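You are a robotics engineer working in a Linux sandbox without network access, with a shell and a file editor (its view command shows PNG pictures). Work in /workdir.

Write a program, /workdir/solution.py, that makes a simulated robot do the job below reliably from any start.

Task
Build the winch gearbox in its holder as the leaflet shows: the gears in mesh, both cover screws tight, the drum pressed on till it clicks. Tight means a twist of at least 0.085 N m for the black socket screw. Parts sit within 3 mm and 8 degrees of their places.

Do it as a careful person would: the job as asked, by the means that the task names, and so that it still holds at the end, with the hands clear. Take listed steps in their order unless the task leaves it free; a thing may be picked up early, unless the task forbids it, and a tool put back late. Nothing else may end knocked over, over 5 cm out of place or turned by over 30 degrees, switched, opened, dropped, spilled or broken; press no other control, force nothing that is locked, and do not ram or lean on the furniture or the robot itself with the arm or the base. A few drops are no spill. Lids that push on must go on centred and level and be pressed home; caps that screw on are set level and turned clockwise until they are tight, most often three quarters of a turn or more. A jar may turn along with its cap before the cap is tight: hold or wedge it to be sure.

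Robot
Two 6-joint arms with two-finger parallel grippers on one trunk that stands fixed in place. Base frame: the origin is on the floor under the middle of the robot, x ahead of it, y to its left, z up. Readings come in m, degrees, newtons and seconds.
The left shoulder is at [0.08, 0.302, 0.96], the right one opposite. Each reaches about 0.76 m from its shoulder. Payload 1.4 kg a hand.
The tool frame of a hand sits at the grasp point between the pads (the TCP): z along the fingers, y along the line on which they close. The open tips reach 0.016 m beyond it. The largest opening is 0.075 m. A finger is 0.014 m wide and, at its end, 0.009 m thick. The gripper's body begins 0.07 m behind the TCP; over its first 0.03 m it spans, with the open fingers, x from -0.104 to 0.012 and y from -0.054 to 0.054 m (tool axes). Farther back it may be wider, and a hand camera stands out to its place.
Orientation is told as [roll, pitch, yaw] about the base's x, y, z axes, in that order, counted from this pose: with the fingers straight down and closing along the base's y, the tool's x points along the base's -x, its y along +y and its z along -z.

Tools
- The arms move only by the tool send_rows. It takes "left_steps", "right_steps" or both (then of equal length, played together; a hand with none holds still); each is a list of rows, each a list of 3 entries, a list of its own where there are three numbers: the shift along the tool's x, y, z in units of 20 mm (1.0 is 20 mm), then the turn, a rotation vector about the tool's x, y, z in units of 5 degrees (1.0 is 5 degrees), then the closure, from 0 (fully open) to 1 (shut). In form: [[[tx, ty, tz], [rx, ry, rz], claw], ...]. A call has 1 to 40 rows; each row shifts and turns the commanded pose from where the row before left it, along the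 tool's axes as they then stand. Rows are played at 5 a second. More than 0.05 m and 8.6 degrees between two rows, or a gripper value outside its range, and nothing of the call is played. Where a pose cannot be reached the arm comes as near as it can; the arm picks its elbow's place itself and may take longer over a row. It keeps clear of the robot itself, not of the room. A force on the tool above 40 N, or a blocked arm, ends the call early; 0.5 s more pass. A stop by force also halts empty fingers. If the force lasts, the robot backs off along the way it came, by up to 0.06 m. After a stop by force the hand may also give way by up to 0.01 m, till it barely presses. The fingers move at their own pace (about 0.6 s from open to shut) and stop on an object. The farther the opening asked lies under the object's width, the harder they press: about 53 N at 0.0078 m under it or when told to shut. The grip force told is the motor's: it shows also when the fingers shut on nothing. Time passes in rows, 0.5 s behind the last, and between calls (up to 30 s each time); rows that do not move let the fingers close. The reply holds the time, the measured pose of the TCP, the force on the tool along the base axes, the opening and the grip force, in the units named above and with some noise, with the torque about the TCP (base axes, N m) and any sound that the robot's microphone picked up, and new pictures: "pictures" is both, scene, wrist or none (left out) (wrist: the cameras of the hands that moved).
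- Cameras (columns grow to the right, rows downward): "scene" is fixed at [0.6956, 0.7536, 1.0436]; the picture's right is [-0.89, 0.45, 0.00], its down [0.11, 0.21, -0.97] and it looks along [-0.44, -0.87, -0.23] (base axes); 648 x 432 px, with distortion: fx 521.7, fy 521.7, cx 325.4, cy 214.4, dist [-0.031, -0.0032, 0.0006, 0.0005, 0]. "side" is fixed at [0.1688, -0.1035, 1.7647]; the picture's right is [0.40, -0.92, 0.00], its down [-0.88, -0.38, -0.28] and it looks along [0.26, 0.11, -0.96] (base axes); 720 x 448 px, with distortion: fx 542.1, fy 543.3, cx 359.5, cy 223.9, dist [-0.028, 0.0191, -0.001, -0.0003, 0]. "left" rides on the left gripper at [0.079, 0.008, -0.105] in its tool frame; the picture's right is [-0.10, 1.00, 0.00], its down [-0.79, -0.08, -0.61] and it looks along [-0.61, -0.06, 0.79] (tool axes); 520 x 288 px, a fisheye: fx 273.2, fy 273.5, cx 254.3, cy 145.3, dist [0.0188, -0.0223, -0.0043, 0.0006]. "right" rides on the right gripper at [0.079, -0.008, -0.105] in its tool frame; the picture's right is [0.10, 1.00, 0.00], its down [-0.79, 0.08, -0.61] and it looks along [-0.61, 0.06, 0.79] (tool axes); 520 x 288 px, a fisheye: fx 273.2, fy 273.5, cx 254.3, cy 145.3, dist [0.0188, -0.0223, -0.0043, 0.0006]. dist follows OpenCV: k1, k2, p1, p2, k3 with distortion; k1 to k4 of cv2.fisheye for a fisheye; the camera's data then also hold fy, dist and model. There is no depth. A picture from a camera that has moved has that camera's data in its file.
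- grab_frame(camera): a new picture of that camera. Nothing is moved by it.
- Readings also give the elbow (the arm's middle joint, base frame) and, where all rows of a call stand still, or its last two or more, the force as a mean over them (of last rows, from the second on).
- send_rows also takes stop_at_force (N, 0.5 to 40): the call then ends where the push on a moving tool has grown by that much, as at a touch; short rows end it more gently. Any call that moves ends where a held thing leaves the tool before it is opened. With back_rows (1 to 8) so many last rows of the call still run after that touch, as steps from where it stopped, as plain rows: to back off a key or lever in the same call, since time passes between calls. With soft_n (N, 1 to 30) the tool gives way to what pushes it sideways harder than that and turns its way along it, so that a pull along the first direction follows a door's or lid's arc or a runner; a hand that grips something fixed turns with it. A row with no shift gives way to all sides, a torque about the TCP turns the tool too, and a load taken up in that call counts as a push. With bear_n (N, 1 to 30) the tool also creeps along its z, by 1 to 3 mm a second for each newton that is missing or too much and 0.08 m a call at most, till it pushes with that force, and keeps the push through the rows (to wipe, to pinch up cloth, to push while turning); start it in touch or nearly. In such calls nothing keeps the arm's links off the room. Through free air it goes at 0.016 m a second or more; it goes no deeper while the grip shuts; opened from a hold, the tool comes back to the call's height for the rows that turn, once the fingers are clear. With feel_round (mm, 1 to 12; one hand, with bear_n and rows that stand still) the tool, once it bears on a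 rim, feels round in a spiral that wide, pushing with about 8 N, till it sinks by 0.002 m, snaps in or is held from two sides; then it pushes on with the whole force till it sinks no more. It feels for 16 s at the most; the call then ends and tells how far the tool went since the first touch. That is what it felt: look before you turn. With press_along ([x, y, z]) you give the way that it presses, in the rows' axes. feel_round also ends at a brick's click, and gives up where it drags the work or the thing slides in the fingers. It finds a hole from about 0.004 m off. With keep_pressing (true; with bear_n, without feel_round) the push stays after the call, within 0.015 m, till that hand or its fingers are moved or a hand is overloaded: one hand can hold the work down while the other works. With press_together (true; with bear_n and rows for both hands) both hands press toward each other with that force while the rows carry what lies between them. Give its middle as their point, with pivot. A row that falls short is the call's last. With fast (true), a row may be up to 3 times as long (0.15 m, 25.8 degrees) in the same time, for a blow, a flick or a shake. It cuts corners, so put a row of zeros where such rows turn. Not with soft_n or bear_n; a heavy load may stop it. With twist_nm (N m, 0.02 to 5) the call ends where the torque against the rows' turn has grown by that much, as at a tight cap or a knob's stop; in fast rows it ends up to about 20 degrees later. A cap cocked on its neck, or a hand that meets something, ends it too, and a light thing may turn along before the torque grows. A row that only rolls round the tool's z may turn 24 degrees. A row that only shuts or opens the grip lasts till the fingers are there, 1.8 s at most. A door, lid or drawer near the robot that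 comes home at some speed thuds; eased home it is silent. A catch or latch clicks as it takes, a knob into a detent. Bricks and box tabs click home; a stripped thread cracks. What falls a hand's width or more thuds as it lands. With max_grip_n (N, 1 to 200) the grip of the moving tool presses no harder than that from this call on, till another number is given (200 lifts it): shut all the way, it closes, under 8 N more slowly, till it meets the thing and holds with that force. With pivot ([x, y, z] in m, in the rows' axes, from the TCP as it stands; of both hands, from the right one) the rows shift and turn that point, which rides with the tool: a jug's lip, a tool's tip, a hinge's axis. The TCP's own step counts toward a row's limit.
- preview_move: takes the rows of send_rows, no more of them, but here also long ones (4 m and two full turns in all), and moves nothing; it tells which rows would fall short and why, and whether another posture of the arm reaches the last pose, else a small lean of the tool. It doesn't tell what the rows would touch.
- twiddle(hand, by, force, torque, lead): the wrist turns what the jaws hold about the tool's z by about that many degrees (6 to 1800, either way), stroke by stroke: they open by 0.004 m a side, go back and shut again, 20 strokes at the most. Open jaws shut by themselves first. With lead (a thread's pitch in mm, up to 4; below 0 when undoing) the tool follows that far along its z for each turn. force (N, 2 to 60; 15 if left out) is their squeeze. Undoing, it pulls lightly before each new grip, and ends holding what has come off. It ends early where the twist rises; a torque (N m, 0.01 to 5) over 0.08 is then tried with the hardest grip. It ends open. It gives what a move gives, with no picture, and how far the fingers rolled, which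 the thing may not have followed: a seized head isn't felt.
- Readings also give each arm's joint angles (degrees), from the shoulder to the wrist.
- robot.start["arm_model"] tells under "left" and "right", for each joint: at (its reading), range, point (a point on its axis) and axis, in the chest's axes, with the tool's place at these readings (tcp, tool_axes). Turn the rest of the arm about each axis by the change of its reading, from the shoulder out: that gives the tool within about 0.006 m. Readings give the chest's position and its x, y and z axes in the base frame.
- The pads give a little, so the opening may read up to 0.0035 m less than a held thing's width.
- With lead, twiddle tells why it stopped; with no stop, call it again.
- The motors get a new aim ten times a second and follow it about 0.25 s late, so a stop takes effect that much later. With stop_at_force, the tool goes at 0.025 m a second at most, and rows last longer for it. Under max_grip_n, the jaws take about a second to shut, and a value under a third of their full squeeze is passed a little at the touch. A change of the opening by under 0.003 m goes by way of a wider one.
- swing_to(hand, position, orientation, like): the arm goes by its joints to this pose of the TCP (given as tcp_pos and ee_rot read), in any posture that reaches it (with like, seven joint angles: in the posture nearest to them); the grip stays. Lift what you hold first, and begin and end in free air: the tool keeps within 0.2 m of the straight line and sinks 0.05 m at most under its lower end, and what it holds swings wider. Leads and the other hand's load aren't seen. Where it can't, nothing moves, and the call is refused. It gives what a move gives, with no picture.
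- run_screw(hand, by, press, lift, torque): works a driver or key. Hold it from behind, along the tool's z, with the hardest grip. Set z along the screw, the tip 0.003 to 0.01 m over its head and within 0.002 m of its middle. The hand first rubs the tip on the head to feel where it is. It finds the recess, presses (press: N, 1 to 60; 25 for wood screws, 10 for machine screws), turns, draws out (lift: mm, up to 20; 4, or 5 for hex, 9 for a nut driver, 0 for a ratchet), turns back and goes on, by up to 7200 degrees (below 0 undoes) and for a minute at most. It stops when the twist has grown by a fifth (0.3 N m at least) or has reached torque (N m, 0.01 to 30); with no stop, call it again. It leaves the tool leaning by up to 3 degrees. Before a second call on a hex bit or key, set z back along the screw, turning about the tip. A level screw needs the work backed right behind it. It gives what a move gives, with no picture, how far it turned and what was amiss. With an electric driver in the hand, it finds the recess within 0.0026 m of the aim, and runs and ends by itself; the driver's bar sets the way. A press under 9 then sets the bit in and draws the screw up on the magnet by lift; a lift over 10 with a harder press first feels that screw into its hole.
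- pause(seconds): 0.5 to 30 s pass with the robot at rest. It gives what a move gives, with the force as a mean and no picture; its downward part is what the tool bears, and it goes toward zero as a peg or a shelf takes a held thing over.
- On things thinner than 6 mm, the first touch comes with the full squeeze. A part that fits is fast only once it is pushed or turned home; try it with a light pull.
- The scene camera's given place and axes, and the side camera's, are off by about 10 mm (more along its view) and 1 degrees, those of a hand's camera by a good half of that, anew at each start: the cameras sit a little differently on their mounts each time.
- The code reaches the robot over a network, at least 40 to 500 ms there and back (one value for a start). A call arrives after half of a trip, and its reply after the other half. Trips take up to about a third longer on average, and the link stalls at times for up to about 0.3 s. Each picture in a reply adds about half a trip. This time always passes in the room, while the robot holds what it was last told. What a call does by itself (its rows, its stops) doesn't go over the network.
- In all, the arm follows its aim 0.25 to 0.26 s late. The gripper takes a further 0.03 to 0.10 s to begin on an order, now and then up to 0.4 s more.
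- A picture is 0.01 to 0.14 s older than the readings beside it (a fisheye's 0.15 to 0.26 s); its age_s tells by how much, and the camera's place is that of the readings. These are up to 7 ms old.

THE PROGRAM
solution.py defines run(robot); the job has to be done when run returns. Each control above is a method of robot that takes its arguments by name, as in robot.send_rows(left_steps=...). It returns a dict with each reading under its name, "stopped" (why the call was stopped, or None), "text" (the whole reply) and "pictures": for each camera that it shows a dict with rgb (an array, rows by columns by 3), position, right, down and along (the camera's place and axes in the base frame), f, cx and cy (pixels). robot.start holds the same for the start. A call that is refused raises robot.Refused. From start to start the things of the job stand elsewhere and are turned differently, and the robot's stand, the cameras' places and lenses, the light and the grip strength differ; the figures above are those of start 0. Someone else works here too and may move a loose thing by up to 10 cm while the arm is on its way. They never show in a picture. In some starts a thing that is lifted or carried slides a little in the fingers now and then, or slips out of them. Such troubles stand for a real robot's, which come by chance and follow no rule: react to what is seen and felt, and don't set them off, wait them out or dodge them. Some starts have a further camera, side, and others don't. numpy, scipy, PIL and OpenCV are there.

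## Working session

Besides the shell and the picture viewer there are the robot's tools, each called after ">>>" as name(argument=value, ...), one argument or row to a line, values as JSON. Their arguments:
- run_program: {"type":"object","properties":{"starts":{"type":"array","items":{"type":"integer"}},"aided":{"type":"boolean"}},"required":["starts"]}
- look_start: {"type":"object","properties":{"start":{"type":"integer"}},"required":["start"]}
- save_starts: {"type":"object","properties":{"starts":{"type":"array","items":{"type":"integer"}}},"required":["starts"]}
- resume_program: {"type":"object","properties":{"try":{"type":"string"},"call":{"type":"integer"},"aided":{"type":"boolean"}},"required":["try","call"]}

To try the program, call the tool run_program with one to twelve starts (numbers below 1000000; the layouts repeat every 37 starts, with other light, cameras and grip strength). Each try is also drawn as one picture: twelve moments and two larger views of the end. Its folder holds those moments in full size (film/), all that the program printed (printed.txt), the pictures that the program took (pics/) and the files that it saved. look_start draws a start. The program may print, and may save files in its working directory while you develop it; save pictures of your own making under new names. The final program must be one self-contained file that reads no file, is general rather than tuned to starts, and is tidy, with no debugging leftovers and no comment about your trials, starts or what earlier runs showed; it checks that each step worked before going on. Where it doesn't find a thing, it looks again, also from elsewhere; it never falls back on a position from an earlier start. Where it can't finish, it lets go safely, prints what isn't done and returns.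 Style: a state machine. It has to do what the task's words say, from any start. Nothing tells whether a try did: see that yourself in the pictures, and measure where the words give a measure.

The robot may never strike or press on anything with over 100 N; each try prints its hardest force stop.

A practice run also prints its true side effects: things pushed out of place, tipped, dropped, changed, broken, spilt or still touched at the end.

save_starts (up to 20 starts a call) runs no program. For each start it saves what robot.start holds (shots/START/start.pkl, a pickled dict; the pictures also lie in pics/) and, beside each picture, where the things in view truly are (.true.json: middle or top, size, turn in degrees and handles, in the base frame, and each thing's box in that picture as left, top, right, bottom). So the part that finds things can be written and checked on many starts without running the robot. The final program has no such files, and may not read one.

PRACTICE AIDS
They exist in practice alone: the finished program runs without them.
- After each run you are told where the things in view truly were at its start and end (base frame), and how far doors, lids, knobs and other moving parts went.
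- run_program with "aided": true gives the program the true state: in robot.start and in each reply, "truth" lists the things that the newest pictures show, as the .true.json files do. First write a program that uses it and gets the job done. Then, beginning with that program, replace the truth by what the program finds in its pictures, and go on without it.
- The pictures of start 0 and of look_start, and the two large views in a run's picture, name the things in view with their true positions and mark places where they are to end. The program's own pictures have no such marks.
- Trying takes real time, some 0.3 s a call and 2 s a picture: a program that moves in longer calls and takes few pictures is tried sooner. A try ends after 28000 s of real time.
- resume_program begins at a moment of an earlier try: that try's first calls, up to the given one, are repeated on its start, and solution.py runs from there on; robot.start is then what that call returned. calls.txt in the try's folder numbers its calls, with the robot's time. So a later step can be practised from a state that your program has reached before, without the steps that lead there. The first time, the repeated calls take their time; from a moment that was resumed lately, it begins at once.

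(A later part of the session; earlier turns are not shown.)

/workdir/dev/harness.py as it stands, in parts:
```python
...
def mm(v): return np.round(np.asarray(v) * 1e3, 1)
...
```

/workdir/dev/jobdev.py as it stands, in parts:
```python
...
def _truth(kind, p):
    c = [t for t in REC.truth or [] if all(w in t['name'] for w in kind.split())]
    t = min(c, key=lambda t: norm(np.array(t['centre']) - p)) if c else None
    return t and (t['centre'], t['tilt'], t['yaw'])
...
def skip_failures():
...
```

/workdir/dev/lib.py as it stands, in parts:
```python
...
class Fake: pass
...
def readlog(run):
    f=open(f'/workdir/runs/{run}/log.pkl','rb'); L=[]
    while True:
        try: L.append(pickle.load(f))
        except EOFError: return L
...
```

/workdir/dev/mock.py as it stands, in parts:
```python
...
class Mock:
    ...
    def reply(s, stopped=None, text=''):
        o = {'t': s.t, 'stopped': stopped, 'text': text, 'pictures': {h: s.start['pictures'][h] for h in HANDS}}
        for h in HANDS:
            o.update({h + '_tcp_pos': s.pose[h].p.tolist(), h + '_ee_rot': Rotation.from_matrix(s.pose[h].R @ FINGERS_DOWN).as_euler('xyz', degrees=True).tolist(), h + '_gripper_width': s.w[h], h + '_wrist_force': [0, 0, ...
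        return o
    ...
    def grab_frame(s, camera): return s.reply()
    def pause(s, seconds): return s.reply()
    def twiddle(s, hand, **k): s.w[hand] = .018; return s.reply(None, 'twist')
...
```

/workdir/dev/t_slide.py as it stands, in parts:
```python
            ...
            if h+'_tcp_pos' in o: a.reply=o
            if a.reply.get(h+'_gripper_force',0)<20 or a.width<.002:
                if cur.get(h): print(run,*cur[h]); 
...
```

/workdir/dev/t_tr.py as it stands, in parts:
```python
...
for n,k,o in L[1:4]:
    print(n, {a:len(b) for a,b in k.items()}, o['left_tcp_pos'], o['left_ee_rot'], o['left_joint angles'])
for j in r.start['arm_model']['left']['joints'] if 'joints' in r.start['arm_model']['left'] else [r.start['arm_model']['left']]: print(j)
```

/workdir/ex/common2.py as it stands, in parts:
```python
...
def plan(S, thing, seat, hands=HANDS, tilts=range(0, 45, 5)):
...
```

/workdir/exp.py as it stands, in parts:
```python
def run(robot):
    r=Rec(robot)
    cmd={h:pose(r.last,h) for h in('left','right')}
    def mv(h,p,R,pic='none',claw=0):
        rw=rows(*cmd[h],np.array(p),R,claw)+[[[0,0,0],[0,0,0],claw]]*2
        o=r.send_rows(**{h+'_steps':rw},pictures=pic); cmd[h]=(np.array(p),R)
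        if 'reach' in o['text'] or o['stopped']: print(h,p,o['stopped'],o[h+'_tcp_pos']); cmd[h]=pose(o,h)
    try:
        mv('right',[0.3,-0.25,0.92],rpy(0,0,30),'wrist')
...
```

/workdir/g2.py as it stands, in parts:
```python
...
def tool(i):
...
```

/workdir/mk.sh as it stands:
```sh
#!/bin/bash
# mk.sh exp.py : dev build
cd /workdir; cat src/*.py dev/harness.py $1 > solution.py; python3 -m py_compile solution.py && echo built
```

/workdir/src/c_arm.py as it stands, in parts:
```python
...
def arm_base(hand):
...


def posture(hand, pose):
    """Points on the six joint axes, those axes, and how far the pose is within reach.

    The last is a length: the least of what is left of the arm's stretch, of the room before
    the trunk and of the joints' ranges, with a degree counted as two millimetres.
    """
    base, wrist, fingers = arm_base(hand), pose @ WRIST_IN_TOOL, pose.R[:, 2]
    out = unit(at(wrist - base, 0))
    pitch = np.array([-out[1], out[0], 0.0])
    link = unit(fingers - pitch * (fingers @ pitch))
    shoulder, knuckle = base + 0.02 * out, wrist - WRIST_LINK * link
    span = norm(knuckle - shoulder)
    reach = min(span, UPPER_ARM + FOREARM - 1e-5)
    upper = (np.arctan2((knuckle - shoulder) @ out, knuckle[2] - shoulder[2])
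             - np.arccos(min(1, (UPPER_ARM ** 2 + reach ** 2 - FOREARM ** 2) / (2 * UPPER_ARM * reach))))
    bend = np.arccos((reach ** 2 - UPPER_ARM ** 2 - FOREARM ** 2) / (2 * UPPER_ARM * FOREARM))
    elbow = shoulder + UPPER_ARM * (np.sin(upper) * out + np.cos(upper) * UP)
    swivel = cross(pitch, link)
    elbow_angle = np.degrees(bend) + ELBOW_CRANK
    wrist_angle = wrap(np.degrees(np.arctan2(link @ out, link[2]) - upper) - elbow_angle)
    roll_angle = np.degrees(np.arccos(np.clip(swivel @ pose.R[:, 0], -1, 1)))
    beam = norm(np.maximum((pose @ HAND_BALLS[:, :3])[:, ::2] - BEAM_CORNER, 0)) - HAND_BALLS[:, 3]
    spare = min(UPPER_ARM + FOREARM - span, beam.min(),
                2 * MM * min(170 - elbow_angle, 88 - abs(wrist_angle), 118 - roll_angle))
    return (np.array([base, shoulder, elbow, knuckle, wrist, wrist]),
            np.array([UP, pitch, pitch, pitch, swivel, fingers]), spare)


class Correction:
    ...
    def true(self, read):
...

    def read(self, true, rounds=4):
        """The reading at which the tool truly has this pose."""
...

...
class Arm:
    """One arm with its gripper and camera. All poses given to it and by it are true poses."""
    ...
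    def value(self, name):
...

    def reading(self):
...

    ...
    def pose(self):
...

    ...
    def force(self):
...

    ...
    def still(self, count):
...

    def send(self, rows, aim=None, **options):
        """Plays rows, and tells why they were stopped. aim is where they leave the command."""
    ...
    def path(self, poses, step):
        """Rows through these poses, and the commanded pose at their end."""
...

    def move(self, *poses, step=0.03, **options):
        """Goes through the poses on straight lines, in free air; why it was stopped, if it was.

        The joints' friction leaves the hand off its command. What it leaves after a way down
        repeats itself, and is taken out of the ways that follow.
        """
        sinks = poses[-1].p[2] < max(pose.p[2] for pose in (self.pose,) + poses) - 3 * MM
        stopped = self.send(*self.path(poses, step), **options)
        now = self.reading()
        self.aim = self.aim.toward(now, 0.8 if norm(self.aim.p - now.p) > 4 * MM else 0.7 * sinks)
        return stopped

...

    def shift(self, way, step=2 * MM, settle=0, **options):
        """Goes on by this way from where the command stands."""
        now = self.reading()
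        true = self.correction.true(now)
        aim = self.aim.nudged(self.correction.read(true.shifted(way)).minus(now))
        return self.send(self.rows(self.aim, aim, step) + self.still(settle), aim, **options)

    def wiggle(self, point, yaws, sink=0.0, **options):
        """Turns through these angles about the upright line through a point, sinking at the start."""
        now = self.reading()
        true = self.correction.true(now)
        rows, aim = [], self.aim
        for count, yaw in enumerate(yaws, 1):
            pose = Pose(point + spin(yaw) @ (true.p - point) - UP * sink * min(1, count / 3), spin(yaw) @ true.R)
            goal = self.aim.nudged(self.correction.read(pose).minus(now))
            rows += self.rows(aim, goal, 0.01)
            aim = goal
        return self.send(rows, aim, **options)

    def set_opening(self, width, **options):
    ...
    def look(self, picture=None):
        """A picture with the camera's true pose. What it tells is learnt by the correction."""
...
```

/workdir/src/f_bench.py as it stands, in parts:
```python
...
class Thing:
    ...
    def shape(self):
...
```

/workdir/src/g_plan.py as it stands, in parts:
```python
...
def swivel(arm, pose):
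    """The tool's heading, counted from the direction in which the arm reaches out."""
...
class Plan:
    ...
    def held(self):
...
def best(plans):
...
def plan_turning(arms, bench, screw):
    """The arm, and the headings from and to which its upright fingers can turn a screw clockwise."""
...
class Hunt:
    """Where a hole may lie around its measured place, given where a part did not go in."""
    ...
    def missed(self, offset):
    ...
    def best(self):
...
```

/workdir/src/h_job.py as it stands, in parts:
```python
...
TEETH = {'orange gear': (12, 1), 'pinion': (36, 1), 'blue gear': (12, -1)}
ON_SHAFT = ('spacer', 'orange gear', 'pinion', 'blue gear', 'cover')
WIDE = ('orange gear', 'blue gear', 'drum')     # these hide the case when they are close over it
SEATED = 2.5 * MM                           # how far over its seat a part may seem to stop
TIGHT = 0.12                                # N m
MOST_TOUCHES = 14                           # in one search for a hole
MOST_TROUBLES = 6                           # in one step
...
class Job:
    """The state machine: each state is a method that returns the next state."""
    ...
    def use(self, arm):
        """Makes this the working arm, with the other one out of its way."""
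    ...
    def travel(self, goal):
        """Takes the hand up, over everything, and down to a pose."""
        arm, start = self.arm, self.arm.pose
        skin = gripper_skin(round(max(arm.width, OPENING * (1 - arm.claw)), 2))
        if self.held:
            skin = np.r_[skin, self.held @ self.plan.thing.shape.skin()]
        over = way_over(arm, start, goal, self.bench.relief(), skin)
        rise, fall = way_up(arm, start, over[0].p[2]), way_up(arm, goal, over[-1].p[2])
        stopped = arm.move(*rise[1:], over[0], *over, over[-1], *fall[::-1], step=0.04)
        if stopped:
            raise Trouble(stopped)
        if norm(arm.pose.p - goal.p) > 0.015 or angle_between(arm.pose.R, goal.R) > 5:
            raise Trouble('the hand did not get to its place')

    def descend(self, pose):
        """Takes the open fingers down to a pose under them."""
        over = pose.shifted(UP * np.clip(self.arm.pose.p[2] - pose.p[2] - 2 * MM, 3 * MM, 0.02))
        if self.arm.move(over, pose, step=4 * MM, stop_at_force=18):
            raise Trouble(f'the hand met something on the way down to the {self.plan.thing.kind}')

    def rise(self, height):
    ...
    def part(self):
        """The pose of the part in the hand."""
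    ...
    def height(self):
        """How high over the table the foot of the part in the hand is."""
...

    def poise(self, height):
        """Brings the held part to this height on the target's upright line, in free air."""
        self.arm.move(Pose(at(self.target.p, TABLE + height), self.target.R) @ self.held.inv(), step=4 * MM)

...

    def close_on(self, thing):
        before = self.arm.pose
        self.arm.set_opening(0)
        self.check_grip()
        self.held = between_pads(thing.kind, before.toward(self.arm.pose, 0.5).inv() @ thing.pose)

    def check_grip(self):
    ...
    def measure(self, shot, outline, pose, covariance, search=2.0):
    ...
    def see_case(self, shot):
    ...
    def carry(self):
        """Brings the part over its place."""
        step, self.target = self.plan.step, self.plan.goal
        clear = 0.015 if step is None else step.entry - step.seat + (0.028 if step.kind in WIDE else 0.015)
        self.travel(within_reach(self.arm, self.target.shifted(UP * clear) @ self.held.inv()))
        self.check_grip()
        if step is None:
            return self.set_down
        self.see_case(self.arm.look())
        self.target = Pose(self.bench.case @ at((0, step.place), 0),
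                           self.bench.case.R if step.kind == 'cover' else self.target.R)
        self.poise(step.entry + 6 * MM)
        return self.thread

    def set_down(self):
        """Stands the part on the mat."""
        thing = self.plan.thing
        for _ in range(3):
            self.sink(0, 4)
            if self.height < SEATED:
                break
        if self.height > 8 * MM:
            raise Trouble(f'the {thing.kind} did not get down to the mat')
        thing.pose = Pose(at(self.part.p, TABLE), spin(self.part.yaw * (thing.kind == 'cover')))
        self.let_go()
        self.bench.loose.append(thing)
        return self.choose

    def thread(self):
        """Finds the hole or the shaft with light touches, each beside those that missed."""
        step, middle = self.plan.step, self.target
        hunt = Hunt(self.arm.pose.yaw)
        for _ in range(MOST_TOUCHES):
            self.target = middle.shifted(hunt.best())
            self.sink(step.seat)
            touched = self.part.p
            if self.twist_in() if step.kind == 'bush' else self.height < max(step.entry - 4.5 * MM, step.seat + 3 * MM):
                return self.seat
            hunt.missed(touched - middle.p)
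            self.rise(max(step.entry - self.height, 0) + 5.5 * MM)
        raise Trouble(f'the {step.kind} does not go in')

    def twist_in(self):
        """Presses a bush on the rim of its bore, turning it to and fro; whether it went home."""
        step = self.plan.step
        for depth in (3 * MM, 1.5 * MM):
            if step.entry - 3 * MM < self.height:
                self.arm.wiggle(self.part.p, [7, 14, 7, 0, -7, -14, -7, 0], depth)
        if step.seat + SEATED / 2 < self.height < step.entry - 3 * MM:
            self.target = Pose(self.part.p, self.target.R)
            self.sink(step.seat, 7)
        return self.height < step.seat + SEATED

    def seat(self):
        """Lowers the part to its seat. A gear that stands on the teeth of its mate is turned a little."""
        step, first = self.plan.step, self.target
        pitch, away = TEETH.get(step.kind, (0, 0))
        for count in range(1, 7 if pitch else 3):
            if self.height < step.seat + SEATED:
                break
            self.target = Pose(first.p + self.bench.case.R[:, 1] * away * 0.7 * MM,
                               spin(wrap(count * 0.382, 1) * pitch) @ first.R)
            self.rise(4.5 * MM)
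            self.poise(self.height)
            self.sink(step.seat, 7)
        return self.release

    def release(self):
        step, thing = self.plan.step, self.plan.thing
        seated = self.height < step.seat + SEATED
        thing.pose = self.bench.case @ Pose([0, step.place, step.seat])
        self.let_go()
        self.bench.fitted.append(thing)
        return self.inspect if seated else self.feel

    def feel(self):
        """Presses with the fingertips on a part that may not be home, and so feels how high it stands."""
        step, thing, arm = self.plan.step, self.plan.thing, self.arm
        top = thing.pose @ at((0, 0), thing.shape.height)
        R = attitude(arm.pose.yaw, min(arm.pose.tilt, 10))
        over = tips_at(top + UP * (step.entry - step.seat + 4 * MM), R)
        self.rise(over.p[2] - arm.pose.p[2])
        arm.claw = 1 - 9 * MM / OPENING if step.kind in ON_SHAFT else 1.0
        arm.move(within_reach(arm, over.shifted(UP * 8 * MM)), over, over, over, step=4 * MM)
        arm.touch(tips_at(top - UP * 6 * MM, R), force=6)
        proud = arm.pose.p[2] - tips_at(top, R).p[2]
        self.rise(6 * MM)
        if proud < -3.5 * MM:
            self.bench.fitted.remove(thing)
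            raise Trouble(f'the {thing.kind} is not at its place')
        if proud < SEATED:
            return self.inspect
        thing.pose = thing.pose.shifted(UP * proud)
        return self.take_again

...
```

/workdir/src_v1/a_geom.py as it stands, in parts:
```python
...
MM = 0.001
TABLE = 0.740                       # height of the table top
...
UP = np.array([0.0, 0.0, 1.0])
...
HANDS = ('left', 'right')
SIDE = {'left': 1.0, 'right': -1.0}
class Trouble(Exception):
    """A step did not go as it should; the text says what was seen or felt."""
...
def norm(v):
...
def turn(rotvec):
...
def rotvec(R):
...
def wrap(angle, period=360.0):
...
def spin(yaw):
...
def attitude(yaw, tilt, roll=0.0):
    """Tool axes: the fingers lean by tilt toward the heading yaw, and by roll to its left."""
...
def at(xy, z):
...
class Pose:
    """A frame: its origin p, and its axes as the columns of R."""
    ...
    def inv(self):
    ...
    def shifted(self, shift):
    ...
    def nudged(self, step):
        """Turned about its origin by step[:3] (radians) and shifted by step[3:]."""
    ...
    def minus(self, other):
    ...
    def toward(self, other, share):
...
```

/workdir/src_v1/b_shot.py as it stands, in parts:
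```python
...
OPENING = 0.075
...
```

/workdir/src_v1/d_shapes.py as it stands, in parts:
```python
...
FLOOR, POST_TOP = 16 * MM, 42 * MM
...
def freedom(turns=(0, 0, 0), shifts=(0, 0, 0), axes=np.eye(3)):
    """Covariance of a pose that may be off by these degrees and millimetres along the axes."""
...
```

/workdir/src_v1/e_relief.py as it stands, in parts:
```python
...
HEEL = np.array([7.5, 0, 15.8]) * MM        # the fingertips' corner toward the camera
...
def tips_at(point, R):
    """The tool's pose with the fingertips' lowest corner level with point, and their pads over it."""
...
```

View /tmp/a.png

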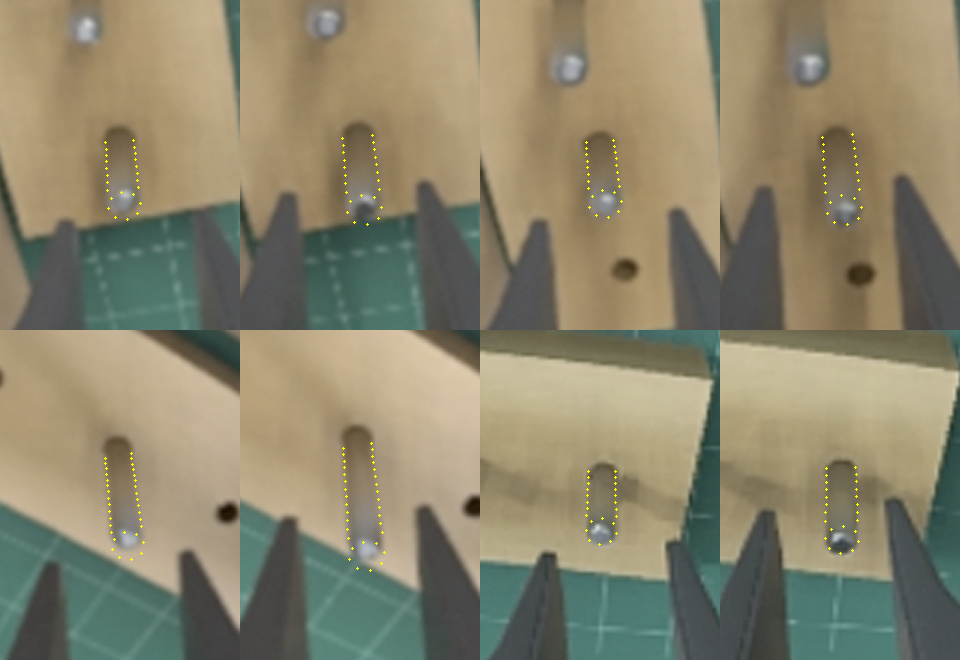

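```bash
cd /workdir && cat > /tmp/t2.py <<'EOF'
import sys,re; sys.path.insert(0,'/workdir/dev')
from lib import *
np.set_printoptions(precision=1,suppress=True,floatmode='fixed',sign=' ')
def lags(run):
    L=readlog(run); r=Fake(); r.start=L[0][2]; A={h:Arm(r,h) for h in HANDS}; out=[]
    names={}
    for l in open(f'/workdir/runs/{run}/log.txt'):
        m=re.match(r'\s*(\d+)\s+[\d.]+\s{8,}(.*?) \d+ [\[(]',l)
        if m: names[int(m[1])]=m[2].strip()
    for i,(n,k,o) in enumerate(L[1:],1):
        for h in HANDS:
            if n=='send_rows' and h+'_steps' in k:
                a=A[h]; aim=a.aim; a0=aim
                for t,rv,c in k[h+'_steps']: aim=aim@Pose(np.array(t)*.02,turn(np.radians(np.array(rv)*5)))
                a.reply=o; now=a.reading(); a.aim=aim
                if o['stopped']: a.aim=Pose(at(aim.p,now.p[2]),aim.R)
                if 'out of reach' in o['text']: a.aim=now
                B=spin(-swivel(a,Pose(now.p)))
                out.append((i,names.get(i,'?'),(now.p-a.aim.p)@B*1e3,(aim.p-a0.p)@B*1e3,np.array(o[h+'_wrist_force'])@B,bool(o['stopped'])))
    return out
if __name__=='__main__':
    T=[];P=[]
    for run in ('030_start29','030_start2'):
        o=lags(run)
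        for k in range(len(o)-2):
            if 'travel' in o[k][1] and 'poise' in o[k+1][1]:
                T.append(np.r_[o[k][2][:2],o[k+1][2][:2],o[k+2][2][:2],o[k][4][:2],o[k+1][4][:2]]); print(o[k][0],'travel',o[k][2],o[k][4][:2],'poise',o[k+1][2],o[k+1][4][:2],'touch',o[k+2][2][:2],o[k+2][4][:2])
    T=np.array(T); 
    for n,d in (('poise-travel',T[:,2:4]-T[:,:2]),('touch-poise',T[:,4:6]-T[:,2:4]),('touch-travel',T[:,4:6]-T[:,:2]),('touch',T[:,4:6])): print(n,d.mean(0),d.std(0))
    for i,n,lag,c,F,s in lags('030_start29'):
        if 114<=i<=140 or 213<=i<=227: print(i,n[-10:],'lag',lag,'cmd',c,'F',F)
EOF
python3 /tmp/t2.py
```

```text
42 travel [ 0.1 -2.1  0.3] [-0.3  0.4] poise [-0.4 -1.3  1.1] [ 0.2  0.5] touch [ 0.5 -0.5] [-0.5 -0.2]
66 travel [-0.8 -4.5 -2.5] [ 3.9  0.8] poise [ 0.2 -4.8 -1.6] [ 1.1 -0.1] touch [-0.7 -5.9] [-3.0  0.2]
82 travel [ 0.5  1.8 -2.1] [ 1.1 -0.6] poise [ 0.0  1.7 -2.7] [-3.9  0.3] touch [ 0.4  3.1] [-0.0  0.4]
111 travel [ 0.7  3.1  0.2] [-1.3  0.5] poise [ 0.8  4.5  0.5] [ 0.0  0.6] touch [ 0.0  4.6] [-1.8 -0.8]
151 travel [ 5.3  2.9  0.4] [ 0.3  0.0] poise [ 6.0  3.5  2.2] [-1.5 -0.6] touch [ 4.7  3.1] [ 1.4 -0.6]
166 travel [ 4.5  4.3 -1.3] [-2.7  0.0] poise [ 4.1  4.4  0.9] [-4.4 -0.6] touch [ 4.9  3.4] [ 4.2  0.5]
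179 travel [ 3.7  4.3 -2.3] [ 2.9  0.6] poise [ 5.2  4.4  0.1] [-0.9  0.8] touch [ 5.8  3.2] [-4.9 -0.5]
197 travel [ 5.5  1.0 -1.5] [-5.0  1.3] poise [ 5.5 -0.3 -0.5] [-2.3  0.0] touch [ 6.8  0.0] [-1.2 -0.4]
210 travel [ 6.1  2.5 -3.2] [ 3.8  0.4] poise [ 6.5  2.4 -1.1] [ 1.7  0.1] touch [ 8.5  0.9] [-3.9  0.7]
238 travel [ 0.0 -3.9 -2.1] [-4.6  1.3] poise [ 0.4 -6.3 -1.4] [ 0.5 -0.4] touch [ 1.0 -5.7] [ 3.6 -0.2]
255 travel [ 2.6 -4.2 -0.3] [-4.3 -0.3] poise [ 3.1 -5.1  1.4] [ 0.7  0.4] touch [ 1.0 -5.8] [ 1.0  0.4]
275 travel [13.1 -6.6  1.1] [-2.9  0.8] poise [12.7 -7.5  0.8] [-2.6 -0.2] touch [13.9 -7.9] [-2.1 -1.5]
42 travel [-0.1  0.8  1.8] [-0.3  0.5] poise [-1.0  0.8  1.6] [-0.2 -0.4] touch [ 0.1  1.1] [-0.6 -0.7]
78 travel [-0.3  1.0  0.8] [-0.8 -0.1] poise [-0.4  1.7 -0.1] [-6.0 -0.3] touch [-0.8  2.0] [ 1.1  0.5]
94 travel [-2.1 -1.2  2.2] [-0.2  0.8] poise [-1.5 -1.2  1.8] [-0.7 -1.1] touch [-1.9 -1.0] [ 0.2 -0.1]
136 travel [-0.7 -2.3  2.8] [-0.5 -0.9] poise [-2.1 -2.4 -0.2] [ 1.4 -1.3] touch [-1.2 -1.8] [ 2.8 -0.6]
171 travel [ 5.3 -4.1  2.6] [-0.8 -0.4] poise [ 6.0 -4.4  2.9] [ 0.1  0.7] touch [ 6.0 -5.4] [-0.8 -1.1]
230 travel [-4.6 -1.3 -4.9] [ 3.7 -0.0] poise [-4.3 -1.4 -3.3] [-0.2 -0.8] touch [-3.7 -1.6] [-0.3  0.1]
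244 travel [ 24.4 -24.1   4.5] [ 2.2  0.2] poise [ 23.4 -23.4   5.3] [ 1.7 -0.4] touch [ 24.8 -23.9] [ 3.0 -0.4]
poise-travel [ 0.0 -0.1] [ 0.7  0.8]
touch-poise [ 0.3 -0.2] [ 1.0  0.8]
touch-travel [ 0.4 -0.3] [ 0.9  1.1]
touch [ 3.7 -2.0] [ 6.5  6.3]
114 sink touch lag [ 0.0  4.6  0.0] cmd [ -0.4  -0.8 -23.8] F [-1.8 -0.8  0.4]
115 rise shift lag [-1.4  4.6 -2.7] cmd [ 0.0 -0.0  5.6] F [ 0.3 -0.6 -2.0]
116 sink touch lag [ 0.2  4.9  0.0] cmd [  0.6  -0.6 -23.8] F [-1.8  0.4  1.4]
117 rise shift lag [ 0.1  4.7 -2.4] cmd [ 0.0  0.0  5.6] F [-0.2  0.4 -1.7]
118 sink touch lag [ 0.7  4.9  0.0] cmd [ -0.0  -0.7 -23.7] F [-1.1  0.7 -0.5]
119 rise shift lag [-0.7  5.2 -2.7] cmd [ 0.0 -0.0  5.6] F [ 0.3  0.1 -1.7]
120 sink touch lag [ 1.0  4.8  0.0] cmd [ -1.2   0.1 -23.9] F [ 3.4  0.1  2.7]
121 rise shift lag [-0.0  5.1 -3.1] cmd [ 0.0 -0.0  5.6] F [ 0.4 -0.0 -1.4]
122 sink touch lag [ 0.7  4.8  0.0] cmd [  1.5  -0.7 -23.9] F [-3.7  0.4  0.3]
123 rise shift lag [ 0.8  4.4 -2.2] cmd [ 0.0 -0.0  5.6] F [ 2.0  0.7 -0.7]
124 sink touch lag [ 1.4  4.5  0.0] cmd [ -2.6   1.9 -24.1] F [-0.5 -0.8  2.4]
125 rise shift lag [ 1.9  3.9 -2.4] cmd [ 0.0 -0.0  5.6] F [-0.4 -0.3 -1.7]
126 sink touch lag [ 2.1  4.3  0.0] cmd [  2.3  -0.0 -23.7] F [-0.5 -0.5  2.8]
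127 rise shift lag [ 2.2  4.1 -2.2] cmd [ 0.0 -0.0  5.6] F [ 1.5 -1.1 -1.6]
128 sink touch lag [ 1.8  4.5  0.0] cmd [ -1.8   1.1 -23.7] F [ 0.8  0.5  1.1]
129 rise shift lag [ 2.2  4.4 -1.9] cmd [ 0.0 -0.0  5.6] F [-1.4  0.4 -1.2]
130 sink touch lag [ 3.1  4.5  0.0] cmd [ -1.9   0.1 -24.1] F [-1.1 -0.2 -0.1]
131 rise shift lag [ 2.3  4.4 -2.2] cmd [ 0.0 -0.0  5.6] F [ 1.5 -0.6 -2.2]
132 sink touch lag [ 2.7  4.8  0.0] cmd [ -0.1  -2.0 -24.2] F [-0.2  0.5  1.0]
133 rise shift lag [ 2.6  4.9 -1.8] cmd [ 0.0 -0.1  5.6] F [ 3.3  0.1 -0.6]
134 sink touch lag [ 3.4  3.9  0.0] cmd [ -1.1   1.9 -24.1] F [-0.6  0.6 -0.2]
135 rise shift lag [ 3.5  3.4 -2.1] cmd [ 0.1 -0.1  5.6] F [-0.6 -0.4 -2.0]
136 sink touch lag [ 4.3  3.9  0.0] cmd [  3.2  -1.8 -23.9] F [-0.8 -0.8  1.5]
137 rise shift lag [ 4.0  4.1 -1.7] cmd [ 0.1 -0.1  5.6] F [ 3.5 -0.0 -0.5]
138 sink touch lag [ 3.5  3.5  0.0] cmd [ -1.6   1.9 -23.9] F [ 2.4 -0.7  2.2]
139 rise shift lag [ 3.7  3.2 -1.6] cmd [ 0.1 -0.1  5.6] F [ 2.7 -0.2 -1.6]
140 sink touch lag [ 5.5  3.5  0.0] cmd [ -0.7  -1.7 -23.9] F [-0.4 -0.4  1.8]
213 sink touch lag [ 8.5  0.9  0.0] cmd [ -1.0   0.7 -40.1] F [-3.9  0.7 -0.1]
214 rise shift lag [ 6.9  0.7 -2.2] cmd [ 0.1 -0.1  6.0] F [ 0.7  0.3 -1.9]
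215 sink touch lag [ 8.8  0.1  0.0] cmd [ -1.7   1.3 -38.6] F [-2.4 -1.0  1.8]
216 rise shift lag [ 7.6 -0.2 -3.6] cmd [ 0.1 -0.1  6.1] F [-0.3  0.3 -2.7]
217 sink touch lag [11.0 -1.4  0.0] cmd [ -1.6   1.5 -38.6] F [ 2.4  0.5  3.2]
218 rise shift lag [ 7.7 -1.1 -2.4] cmd [ 0.2 -0.2  6.3] F [ 0.6  0.2 -1.7]
219 sink touch lag [11.6 -2.7  0.0] cmd [ -1.9   1.5 -38.7] F [-3.2  0.1  0.7]
220 rise shift lag [ 9.1 -2.5 -3.2] cmd [ 0.2 -0.2  5.7] F [ 1.0 -1.1 -1.3]
221 sink touch lag [12.4 -4.4  0.0] cmd [ -1.3   2.0 -38.7] F [ 2.1  0.1  2.8]
222 rise shift lag [10.9 -3.8 -1.8] cmd [ 0.2 -0.2  6.1] F [ 0.3 -0.6 -1.5]
223 sink touch lag [13.2 -5.5  0.0] cmd [ -1.2   1.9 -38.7] F [-2.3 -0.6 -0.2]
224 rise shift lag [11.4 -5.1 -2.0] cmd [ 0.2 -0.2  6.1] F [ 0.2 -0.4 -1.9]
225 sink touch lag [14.4 -6.5  0.0] cmd [ -0.5   1.9 -38.7] F [ 2.8 -0.0  3.2]
226 rise shift lag [13.3 -6.5 -2.3] cmd [ 0.2 -0.2  6.1] F [ 0.9 -0.2 -2.3]
227 sink touch lag [15.5 -7.6  0.0] cmd [ -0.4  -1.1 -38.8] F [ 1.0 -0.3  1.3]
```

```bash
cd /workdir && grep -l preview ex/*.py; cat $(grep -l preview ex/*.py | tail -1); head -c 1500 runs/026_start35/log.txt
```

```text
ex/e17.py
ex/e7.py
def dev_main(robot):
    a = Arm(robot, 'left'); rng = np.random.default_rng(0); out = []
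    for h in HANDS:
        a = Arm(robot, h); s = SIDE[h]
        for k in range(220):
            P = Pose([rng.uniform(.15, .42), s * rng.uniform(-.25, .42), rng.uniform(.755, .88)], attitude(s * rng.uniform(-150, 100), rng.uniform(-20, 42)))
            sp = posture(h, P)[2]
            if sp < -.01: continue
            mid = Pose([.33, s * .2, .88], attitude(P.yaw * .5, 0))
            rows = a.rows(a.aim, mid, 5, 400) + a.rows(mid, P, 5, 400)
            r = robot.preview_move(**{h + '_steps': rows}); out.append((h, P.p, P.R, sp, r['text']))
    pickle.dump(out, open('prev.pkl', 'wb')); L({k: v for k, v in r.items()})
   2    1.6 0.14 -20 20 model 0.18 left hand would fall short: row 25, 26, 27, 28, 29, 30, 31, 32 (row 25: the arm would meet the robot's body; short by 0.003 m and 0.0 degrees; no clear posture reaches the last pose from here)
   3    1.6 0.14 -20 0 model 0.18 left hand would fall short: row 28, 29, 30, 31, 32 (row 28: the arm would meet the robot's body; short by 0.004 m and 0.0 degrees; no clear posture reaches the last pose 
   4    1.6 0.14 -20 -30 model 0.19 left hand would fall short: row 24, 25, 26, 27, 28, 29, 30, 31, 32 (row 24: the arm would meet the robot's body; short by 0.007 m and 0.0 degrees; no clear posture reache
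   5    1.6 0.14 -20 -50 model 0.20 left hand would fall short: row 21, 22, 23, 24, 25, 26, 27, 28, 29, 30, 31, 32 (row 21: the arm would meet the robot's body; short by 0.007 m and 0.0 degrees; no clear po
   6    1.6 0.14 -20 -75 model 0.22 left hand would fall short: row 17, 18, 19, 20, 21, 22, 23, 24, 25, 26, 27, 28, 29, 30, 31, 32 (row 17: the arm would meet the robot's body; short by 0.004 m and 0.0 degr
   7    1.6 0.14 -10 20 model 0.19 left hand would fall short: row 24, 25, 26, 27, 28, 29, 30, 31, 32 (row 24: the arm would meet the robot's body; short by 0.006 m and 0.0 degrees; no clear posture reache
   8    1.6 0.14 -10 0 model 0.19 left hand would fall short: row 27, 28, 29, 30, 31, 32 (row 27: the arm would meet the robot's body; short by 0.004 m and 0.0 degrees; no clear posture reaches the last p
   9    1.6 0.14 -10 -30 model 0.19
```

View /workdir/runs/030_start29/film.png

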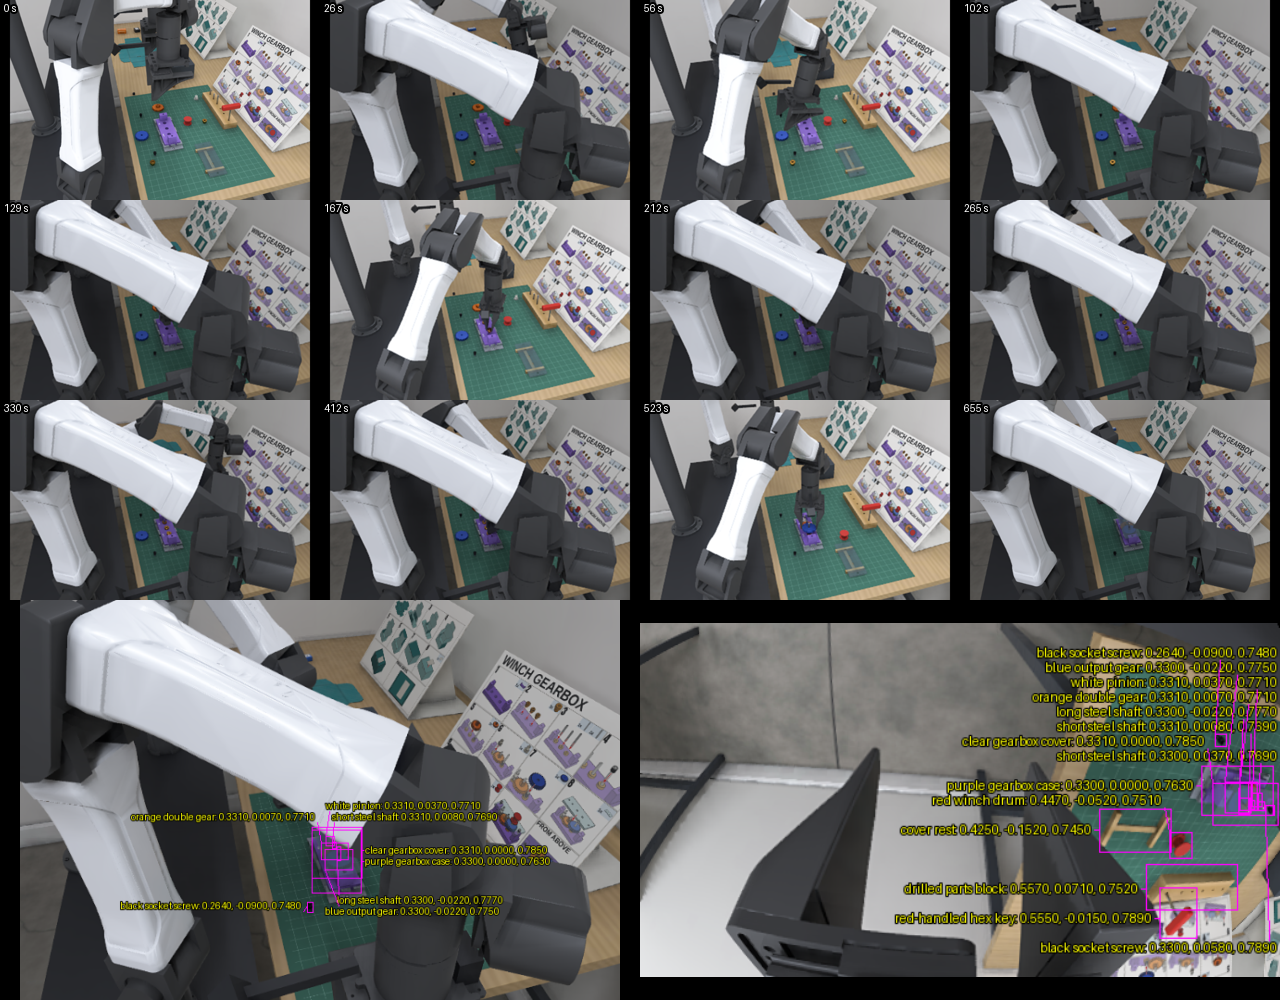

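```bash
cd /workdir && python3 - <<'EOF'
p='src/c_arm.py'; s=open(p).read()
a=s.index("    def move(self, *poses"); b=s.index("    def shift(self, way")
s=s[:a]+'''    def move(self, *poses, step=0.03, learn=0.0, **options):
        """Goes through the poses on straight lines, in free air; why it was stopped, if it was.

        The joints' friction leaves the hand off its command. What it leaves after a way down
        repeats itself, and the share learn of it is taken out of the ways that follow.
        """
        stopped = self.send(*self.path(poses, step), **options)
        now = self.reading()
        self.aim = self.aim.toward(now, 0.8 if norm(self.aim.p - now.p) > 4.5 * MM else learn)
        return stopped

    def touch(self, depth, force):
        """Goes slowly straight down, by depth at the most; whether the hand met something."""
        start = self.aim
        goal = self.shifted_aim(-UP * depth)
        stopped = self.send(self.rows(start, goal, 1.5 * MM), goal, stop_at_force=force)
        if stopped:
            now = self.reading()
            self.aim = start.toward(goal, (start.p[2] - now.p[2]) / (start.p[2] - goal.p[2])).toward(now, 0.35)
        return bool(stopped)

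    def shifted_aim(self, way):
        now = self.reading()
        return self.aim.nudged(self.correction.read(self.correction.true(now).shifted(way)).minus(now))

'''+s[b:]
a=s.index("    def shift(self, way"); b=s.index("    def wiggle")
s=s[:a]+'''    def shift(self, way, step=2 * MM, settle=0, **options):
        """Goes on by this way from where the command stands."""
        aim = self.shifted_aim(way)
        return self.send(self.rows(self.aim, aim, step) + self.still(settle), aim, **options)

    def roll(self, angle, swing, **options):
        """Turns the tool about its own z, by swing degrees a row at the most."""
        count = int(np.ceil(abs(angle) / swing))
        rows = [[[0, 0, 0], [0, 0, angle / count / 5], self.claw]] * count
        return self.send(rows, self.aim @ Pose([0, 0, 0], spin(angle)), **options)

'''+s[b:]
open(p,'w').write(s)

p='src/h_job.py'; s=open(p).read()
s=s.replace("*fall[::-1], step=0.04)","*fall[::-1], step=0.04, learn=0.4)")
s=s.replace("self.arm.move(over, pose, step=4 * MM, stop_at_force=18)","self.arm.move(over, pose, step=4 * MM, learn=0.7, stop_at_force=18)")
a=s.index("    def poise(self"); b=s.index("    def close_on")
s=s[:a]+'''    def holding(self, pose, height):
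        """The tool's pose with the held part on the upright line of a pose, at this height."""
        return Pose(at(pose.p, TABLE + height), pose.R) @ self.held.inv()

    def hop(self, height):
        """Lifts the held part straight to this height, and brings it onto the target's line there."""
        self.arm.move(self.holding(self.part, height), self.holding(self.target, height), step=3 * MM)

    def sink(self, seat, rim=None, force=7.0):
        """Lowers the held part to the height seat, or till it rests on the rim or on something else.

        The joints' friction can feel like a touch, so a stop at another height is tried again.
        """
        for _ in range(5):
            before = self.height
            self.arm.touch(before - seat + 6 * MM, force)
            self.check_grip()
            if self.height < seat + SEATED or self.height > before - MM or (rim and abs(self.height - rim) < 2 * MM):
                break

'''+s[b:]
s=s.replace("        self.poise(step.entry + 6 * MM)\n","        self.arm.move(self.holding(self.target, step.entry + 5 * MM), step=2 * MM, learn=0.7)\n")
s=s.replace('''        for _ in range(3):
            self.sink(0, 4)
            if self.height < SEATED:
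                break
''','''        self.sink(0)
''')
a=s.index("    def thread(self)"); b=s.index("    def release(self)")
s=s[:a]+'''    def thread(self):
        """Finds the hole or the shaft with light touches, each beside those that missed."""
        step, middle = self.plan.step, self.target
        hunt = Hunt(self.arm.pose.yaw)
        for _ in range(MOST_TOUCHES):
            self.target = middle.shifted(hunt.best())
            self.hop(max(self.height + 4 * MM, step.entry + 6.5 * MM))
            self.sink(step.seat, step.entry)
            touched = self.part.p
            if not self.entered():
                if step.kind == 'bush':
                    self.twist_in()
                elif step.kind in PEGS:
                    self.feel_round()
            if self.entered():
                return self.seat
            hunt.missed(touched - middle.p)
        raise Trouble(f'the {step.kind} does not go in')

    def entered(self):
        step = self.plan.step
        return self.height < max(step.entry - 4.5 * MM, step.seat + 3 * MM) - 3 * MM * (step.kind == 'bush') + MM * (step.kind == 'bush')

    def twist_in(self):
        """Presses a bush on the rim of its bore, turning it to and fro."""
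        step = self.plan.step
        for depth in (4.5 * MM, 2 * MM):
            if self.height > step.entry - 3.5 * MM:
                self.arm.wiggle(self.part.p, [7, 14, 7, 0, -7, -14, -7, 0], depth)
        if step.seat + SEATED / 2 < self.height < step.entry - 3.5 * MM:
            self.sink(step.seat)

    def feel_round(self):
        """Lets the hand feel for the hole in a spiral."""
        arm = self.arm
        arm.send(arm.still(2), bear_n=8, feel_round=3, press_along=(-arm.pose.R[2]).tolist())
        self.check_grip()
        self.target = Pose(self.part.p, self.target.R)

    def seat(self):
        """Lowers the part to its seat. A gear that stands on the teeth of its mate is turned a little."""
        step, first = self.plan.step, self.target
        pitch, away = TEETH.get(step.kind, (0, 0))
        for count in range(1, 7 if pitch else 4):
            if self.height < step.seat + SEATED:
                break
            self.target = Pose(first.p + self.bench.case.R[:, 1] * away * 0.7 * MM,
                               spin(wrap(count * 0.382, 1) * pitch) @ first.R)
            self.hop(self.height + 5 * MM)
            self.sink(step.seat, step.seat + 9 * MM)
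        return self.release

'''+s[b:]
s=s.replace("        arm.touch(tips_at(top - UP * 6 * MM, R), force=6)\n","        arm.touch(over.p[2] - tips_at(top, R).p[2] + 7 * MM, 7)\n")
s=s.replace("WIDE = (","PEGS = ('short shaft', 'long shaft', 'screw')\nWIDE = (")
s=s.replace("MOST_TOUCHES = 14 ","MOST_TOUCHES = 20 ")
s=s.replace("        return self.height < max(step.entry - 4.5 * MM, step.seat + 3 * MM) - 3 * MM * (step.kind == 'bush') + MM * (step.kind == 'bush')\n",
"        return self.height < (step.seat + SEATED if step.kind in ('bush', 'screw') else step.entry - 4.5 * MM)\n")
open(p,'w').write(s)
p='src/c_arm.py'; s=open(p).read()
s=s.replace("""                2 * MM * min(170 - elbow_angle, 88 - abs(wrist_angle), 118 - roll_angle))""","""                2 * MM * min(170 - elbow_angle, 88 - abs(wrist_angle), 118 - roll_angle, 66 - across))""")
s=s.replace("    beam = norm(","    across = -SIDE[hand] * np.degrees(np.arctan2(out[1], out[0]))\n    beam = norm(")
open(p,'w').write(s)
EOF
cat > ex/e21.py <<'EOF'
skip_failures()
def previews(robot):
    rng = np.random.default_rng(0); out = []; h = 'right'; a = Arm(robot, h)
    for k in range(130):
        az, r = rng.uniform(50, 80), rng.uniform(.28, .56); p = arm_base(h) + r * np.array([np.cos(np.radians(az)), np.sin(np.radians(az)), 0]); p[2] = rng.uniform(.755, .9)
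        P = Pose(p, attitude(az + rng.uniform(-90, 90), rng.uniform(-10, 25)))
        if p[0] < .2: continue
        mid = Pose([.36, -.1, .88], attitude(P.yaw * .5, 0)); mid2 = Pose([.36, P.p[1] * .5, .86], attitude(P.yaw * .8, 0))
        o = robot.preview_move(right_steps=a.rows(a.aim, mid, 5, 400) + a.rows(mid, mid2, 5, 400) + a.rows(mid2, P, 5, 400)); out.append((h, P.p, P.R, 0, o['text']))
    pickle.dump(out, open('prev.pkl', 'wb'))
_main = dev_main
def dev_main(robot):
    if robot.start['left_tcp_pos'][0] * 1e4 % 2 < 5: previews(robot.r)
    _main(robot)
NS = [0]
def tighten(self):
    screw = self.plan.thing; arm, first, last = plan_turning(self.arms, self.bench, screw); L('turning', arm.hand, first, last)
    self.use(arm); arm.claw = 1 - .017 / OPENING
    T = lambda z, yaw: Pose(at(screw.pose.p, z * MM + HEEL[2]), attitude(yaw, 0)); mid = (first + last) / 2
    self.travel(T(812, mid)); s = arm.look(); self.see_case(s); screw.pose = self.bench.case @ Pose([0, self.plan.step.place, POST_TOP - MM])
    self.measure(s, screw.shape.outline, screw.pose, freedom((1, 1, 0), (1, 1, .3)))
    self.descend(T(800, mid)); self.descend(T(791, mid)); home = arm.aim; sweep = min(first - last, 110)
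    tq = lambda: (arm.value('wrist_torque'), arm.value('gripper_force'), round(arm.pose.yaw, 1))
    def see(tag):
        s = arm.look(); L(tag, tq(), _truth('screw', screw.pose.p), 'pic yaw', round(s.tool.yaw, 1), mm(s.tool.p - screw.pose.p))
    def back():
        arm.set_opening(.017); goal = home @ Pose([0, 0, 0], spin(-sweep / 2)); ang = np.degrees(rotvec(arm.aim.R.T @ goal.R)[2])
        arm.roll(ang, 20); arm.send(arm.rows(arm.aim, goal, .003), goal)
    NS[0] += 1
    for k in range(16):
        back(); arm.set_opening(0, max_grip_n=12); t0 = tq()
        stop = arm.roll(sweep, 12, twist_nm=.06); see(f'STROKE {k} before {t0} after')
        if stop: break
    for k, tw in enumerate((.1, .15, .2) if NS[0] == 1 else (.12, .25, .4, .7)):
        back(); arm.set_opening(0, max_grip_n=200); t0 = tq()
        stop = arm.roll(40, 1.5, twist_nm=tw); see(f'FINAL {tw} before {t0} after'); L(arm.reply['text'][-300:].replace('\n', ' | '))
    arm.set_opening(.017); self.rise(.025); s = arm.look(); self.measure(s, screw.shape.outline, screw.pose.shifted(-UP * 3 * MM), freedom((1, 1, 0), (.3, .3, 2)))
    return self.done
Job.tighten = tighten
_fr = Job.feel_round
def feel_round(self):
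    t = REC.t; _fr(self); L('FEEL', round(REC.t - t), self.arm.reply['stopped'])
Job.feel_round = feel_round
_thread = Job.thread
def thread(self):
    step, arm = self.plan.step, self.arm
    if step.kind == 'drum':
        middle = self.target; hunt = Hunt(arm.pose.yaw)
        for k in range(6):
            self.target = middle.shifted(hunt.best()); self.hop(step.entry + .007); self.sink(step.seat, step.entry)
            if self.height < step.entry - .003: break
            hunt.missed(self.part.p - middle.p)
        else:
            self.target = middle; self.hop(step.entry + .007); self.sink(step.seat, step.entry); self.feel_round()
        for k in range(16):
            arm.shift(-UP * .002, step=MM, settle=2)
            if arm.force[2] > 32 or 'click' in arm.reply['text']: break
        self.rise(.003)
        return self.release
    return _thread(self)
Job.thread = thread
EOF
sed -i "s/    def pause(s, seconds)/    def preview_move(s, **k): return s.reply()\n    def pause(s, seconds)/; s/h + '_wrist_torque': \[0, 0, 0\]/h + '_wrist_torque': [0, 0, 0], h + '_gripper_force': 0/" dev/mock.py
python3 dev/mock.py 2 1 ex/e21.py; grep -E "TROUBLE|plan" /tmp/mock/log.txt | cut -c1-120 | head -20
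```

```text
take_again: the fingers stand 0 mm apart on the drum
choose: the drum was not found
sim 965 calls 402 real 21 left 0
   1    5.7    plan bush [467. 236. 740.] left (-12, 0, 0) 31.00 goal [330. -12. 748.] -84 step 8.14
  11   31.1    plan bush [338. 130. 740.] right (-48, 0, 0) 31.00 goal [330. -72. 748.] 60 step 9.10
  22   66.4    plan bush [222. 121. 740.] left (-60, 0, 0) 31.00 goal [330. -42. 748.] -60 step 9.63
  33   95.5    plan short shaft [509. 165. 748.] left (-12, 5, 0) 20.00 goal [330.  -12.  747.5] -84 step 8.52
  43  122.5    plan short shaft [508. 131. 748.] left (48, 0, 0) 20.00 goal [330.  -42.  747.5] -36 step 9.88
  53  154.7    plan long shaft [507.  97. 748.] left (-120, 0, 0) 20.00 goal [330.  -72.  747.5] 0 step 9.44
  63  184.3    plan spacer [336. 177. 740.] left (-24, 0, 0) 25.00 goal [330.  -72.  761.5] 0 step 8.02
  77  223.3    plan orange gear [ 251. -262.  740.] right (48, 0, 0) 32.00 goal [330.  -42.  761.5] 84 step 9.07
  91  262.9    plan pinion [286. 139. 740.] left (-48, 15, 0) 25.00 goal [330.  -12.  761.5] -84 step 8.64
 115  321.1    plan blue gear [ 249. -152.  740.] right (84, 0, 0) 62.00 goal [330.  -72.  770.5] 72 step 10.17
 126  356.8    plan cover [ 408. -228.  750.] right (90, 0, 0) 68.00 goal [330. -50. 782.] 90 step 9.91
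 136  384.0    plan screw [333.  96. 740.] left (-36, 0, 0) 24.00 goal [330.   8. 782.] -48 step 10.30
 247  615.9    plan screw [221. -75. 740.] right (60, 0, 0) 24.00 goal [ 330. -108.  782.] 24 step 9.91
 363  860.9    plan drum [ 534. -214.  740.] right (-60, 0, 0) 44.00 goal [330. -72. 788.] 36 step 10.10
 396  942.2 !! TROUBLE the fingers stand 0 mm apart on the drum
 400  958.2 !! TROUBLE the drum was not found
```

```bash
cd /workdir && ./mk.sh "dev/jobdev.py ex/e21.py"
```

```text
built
```

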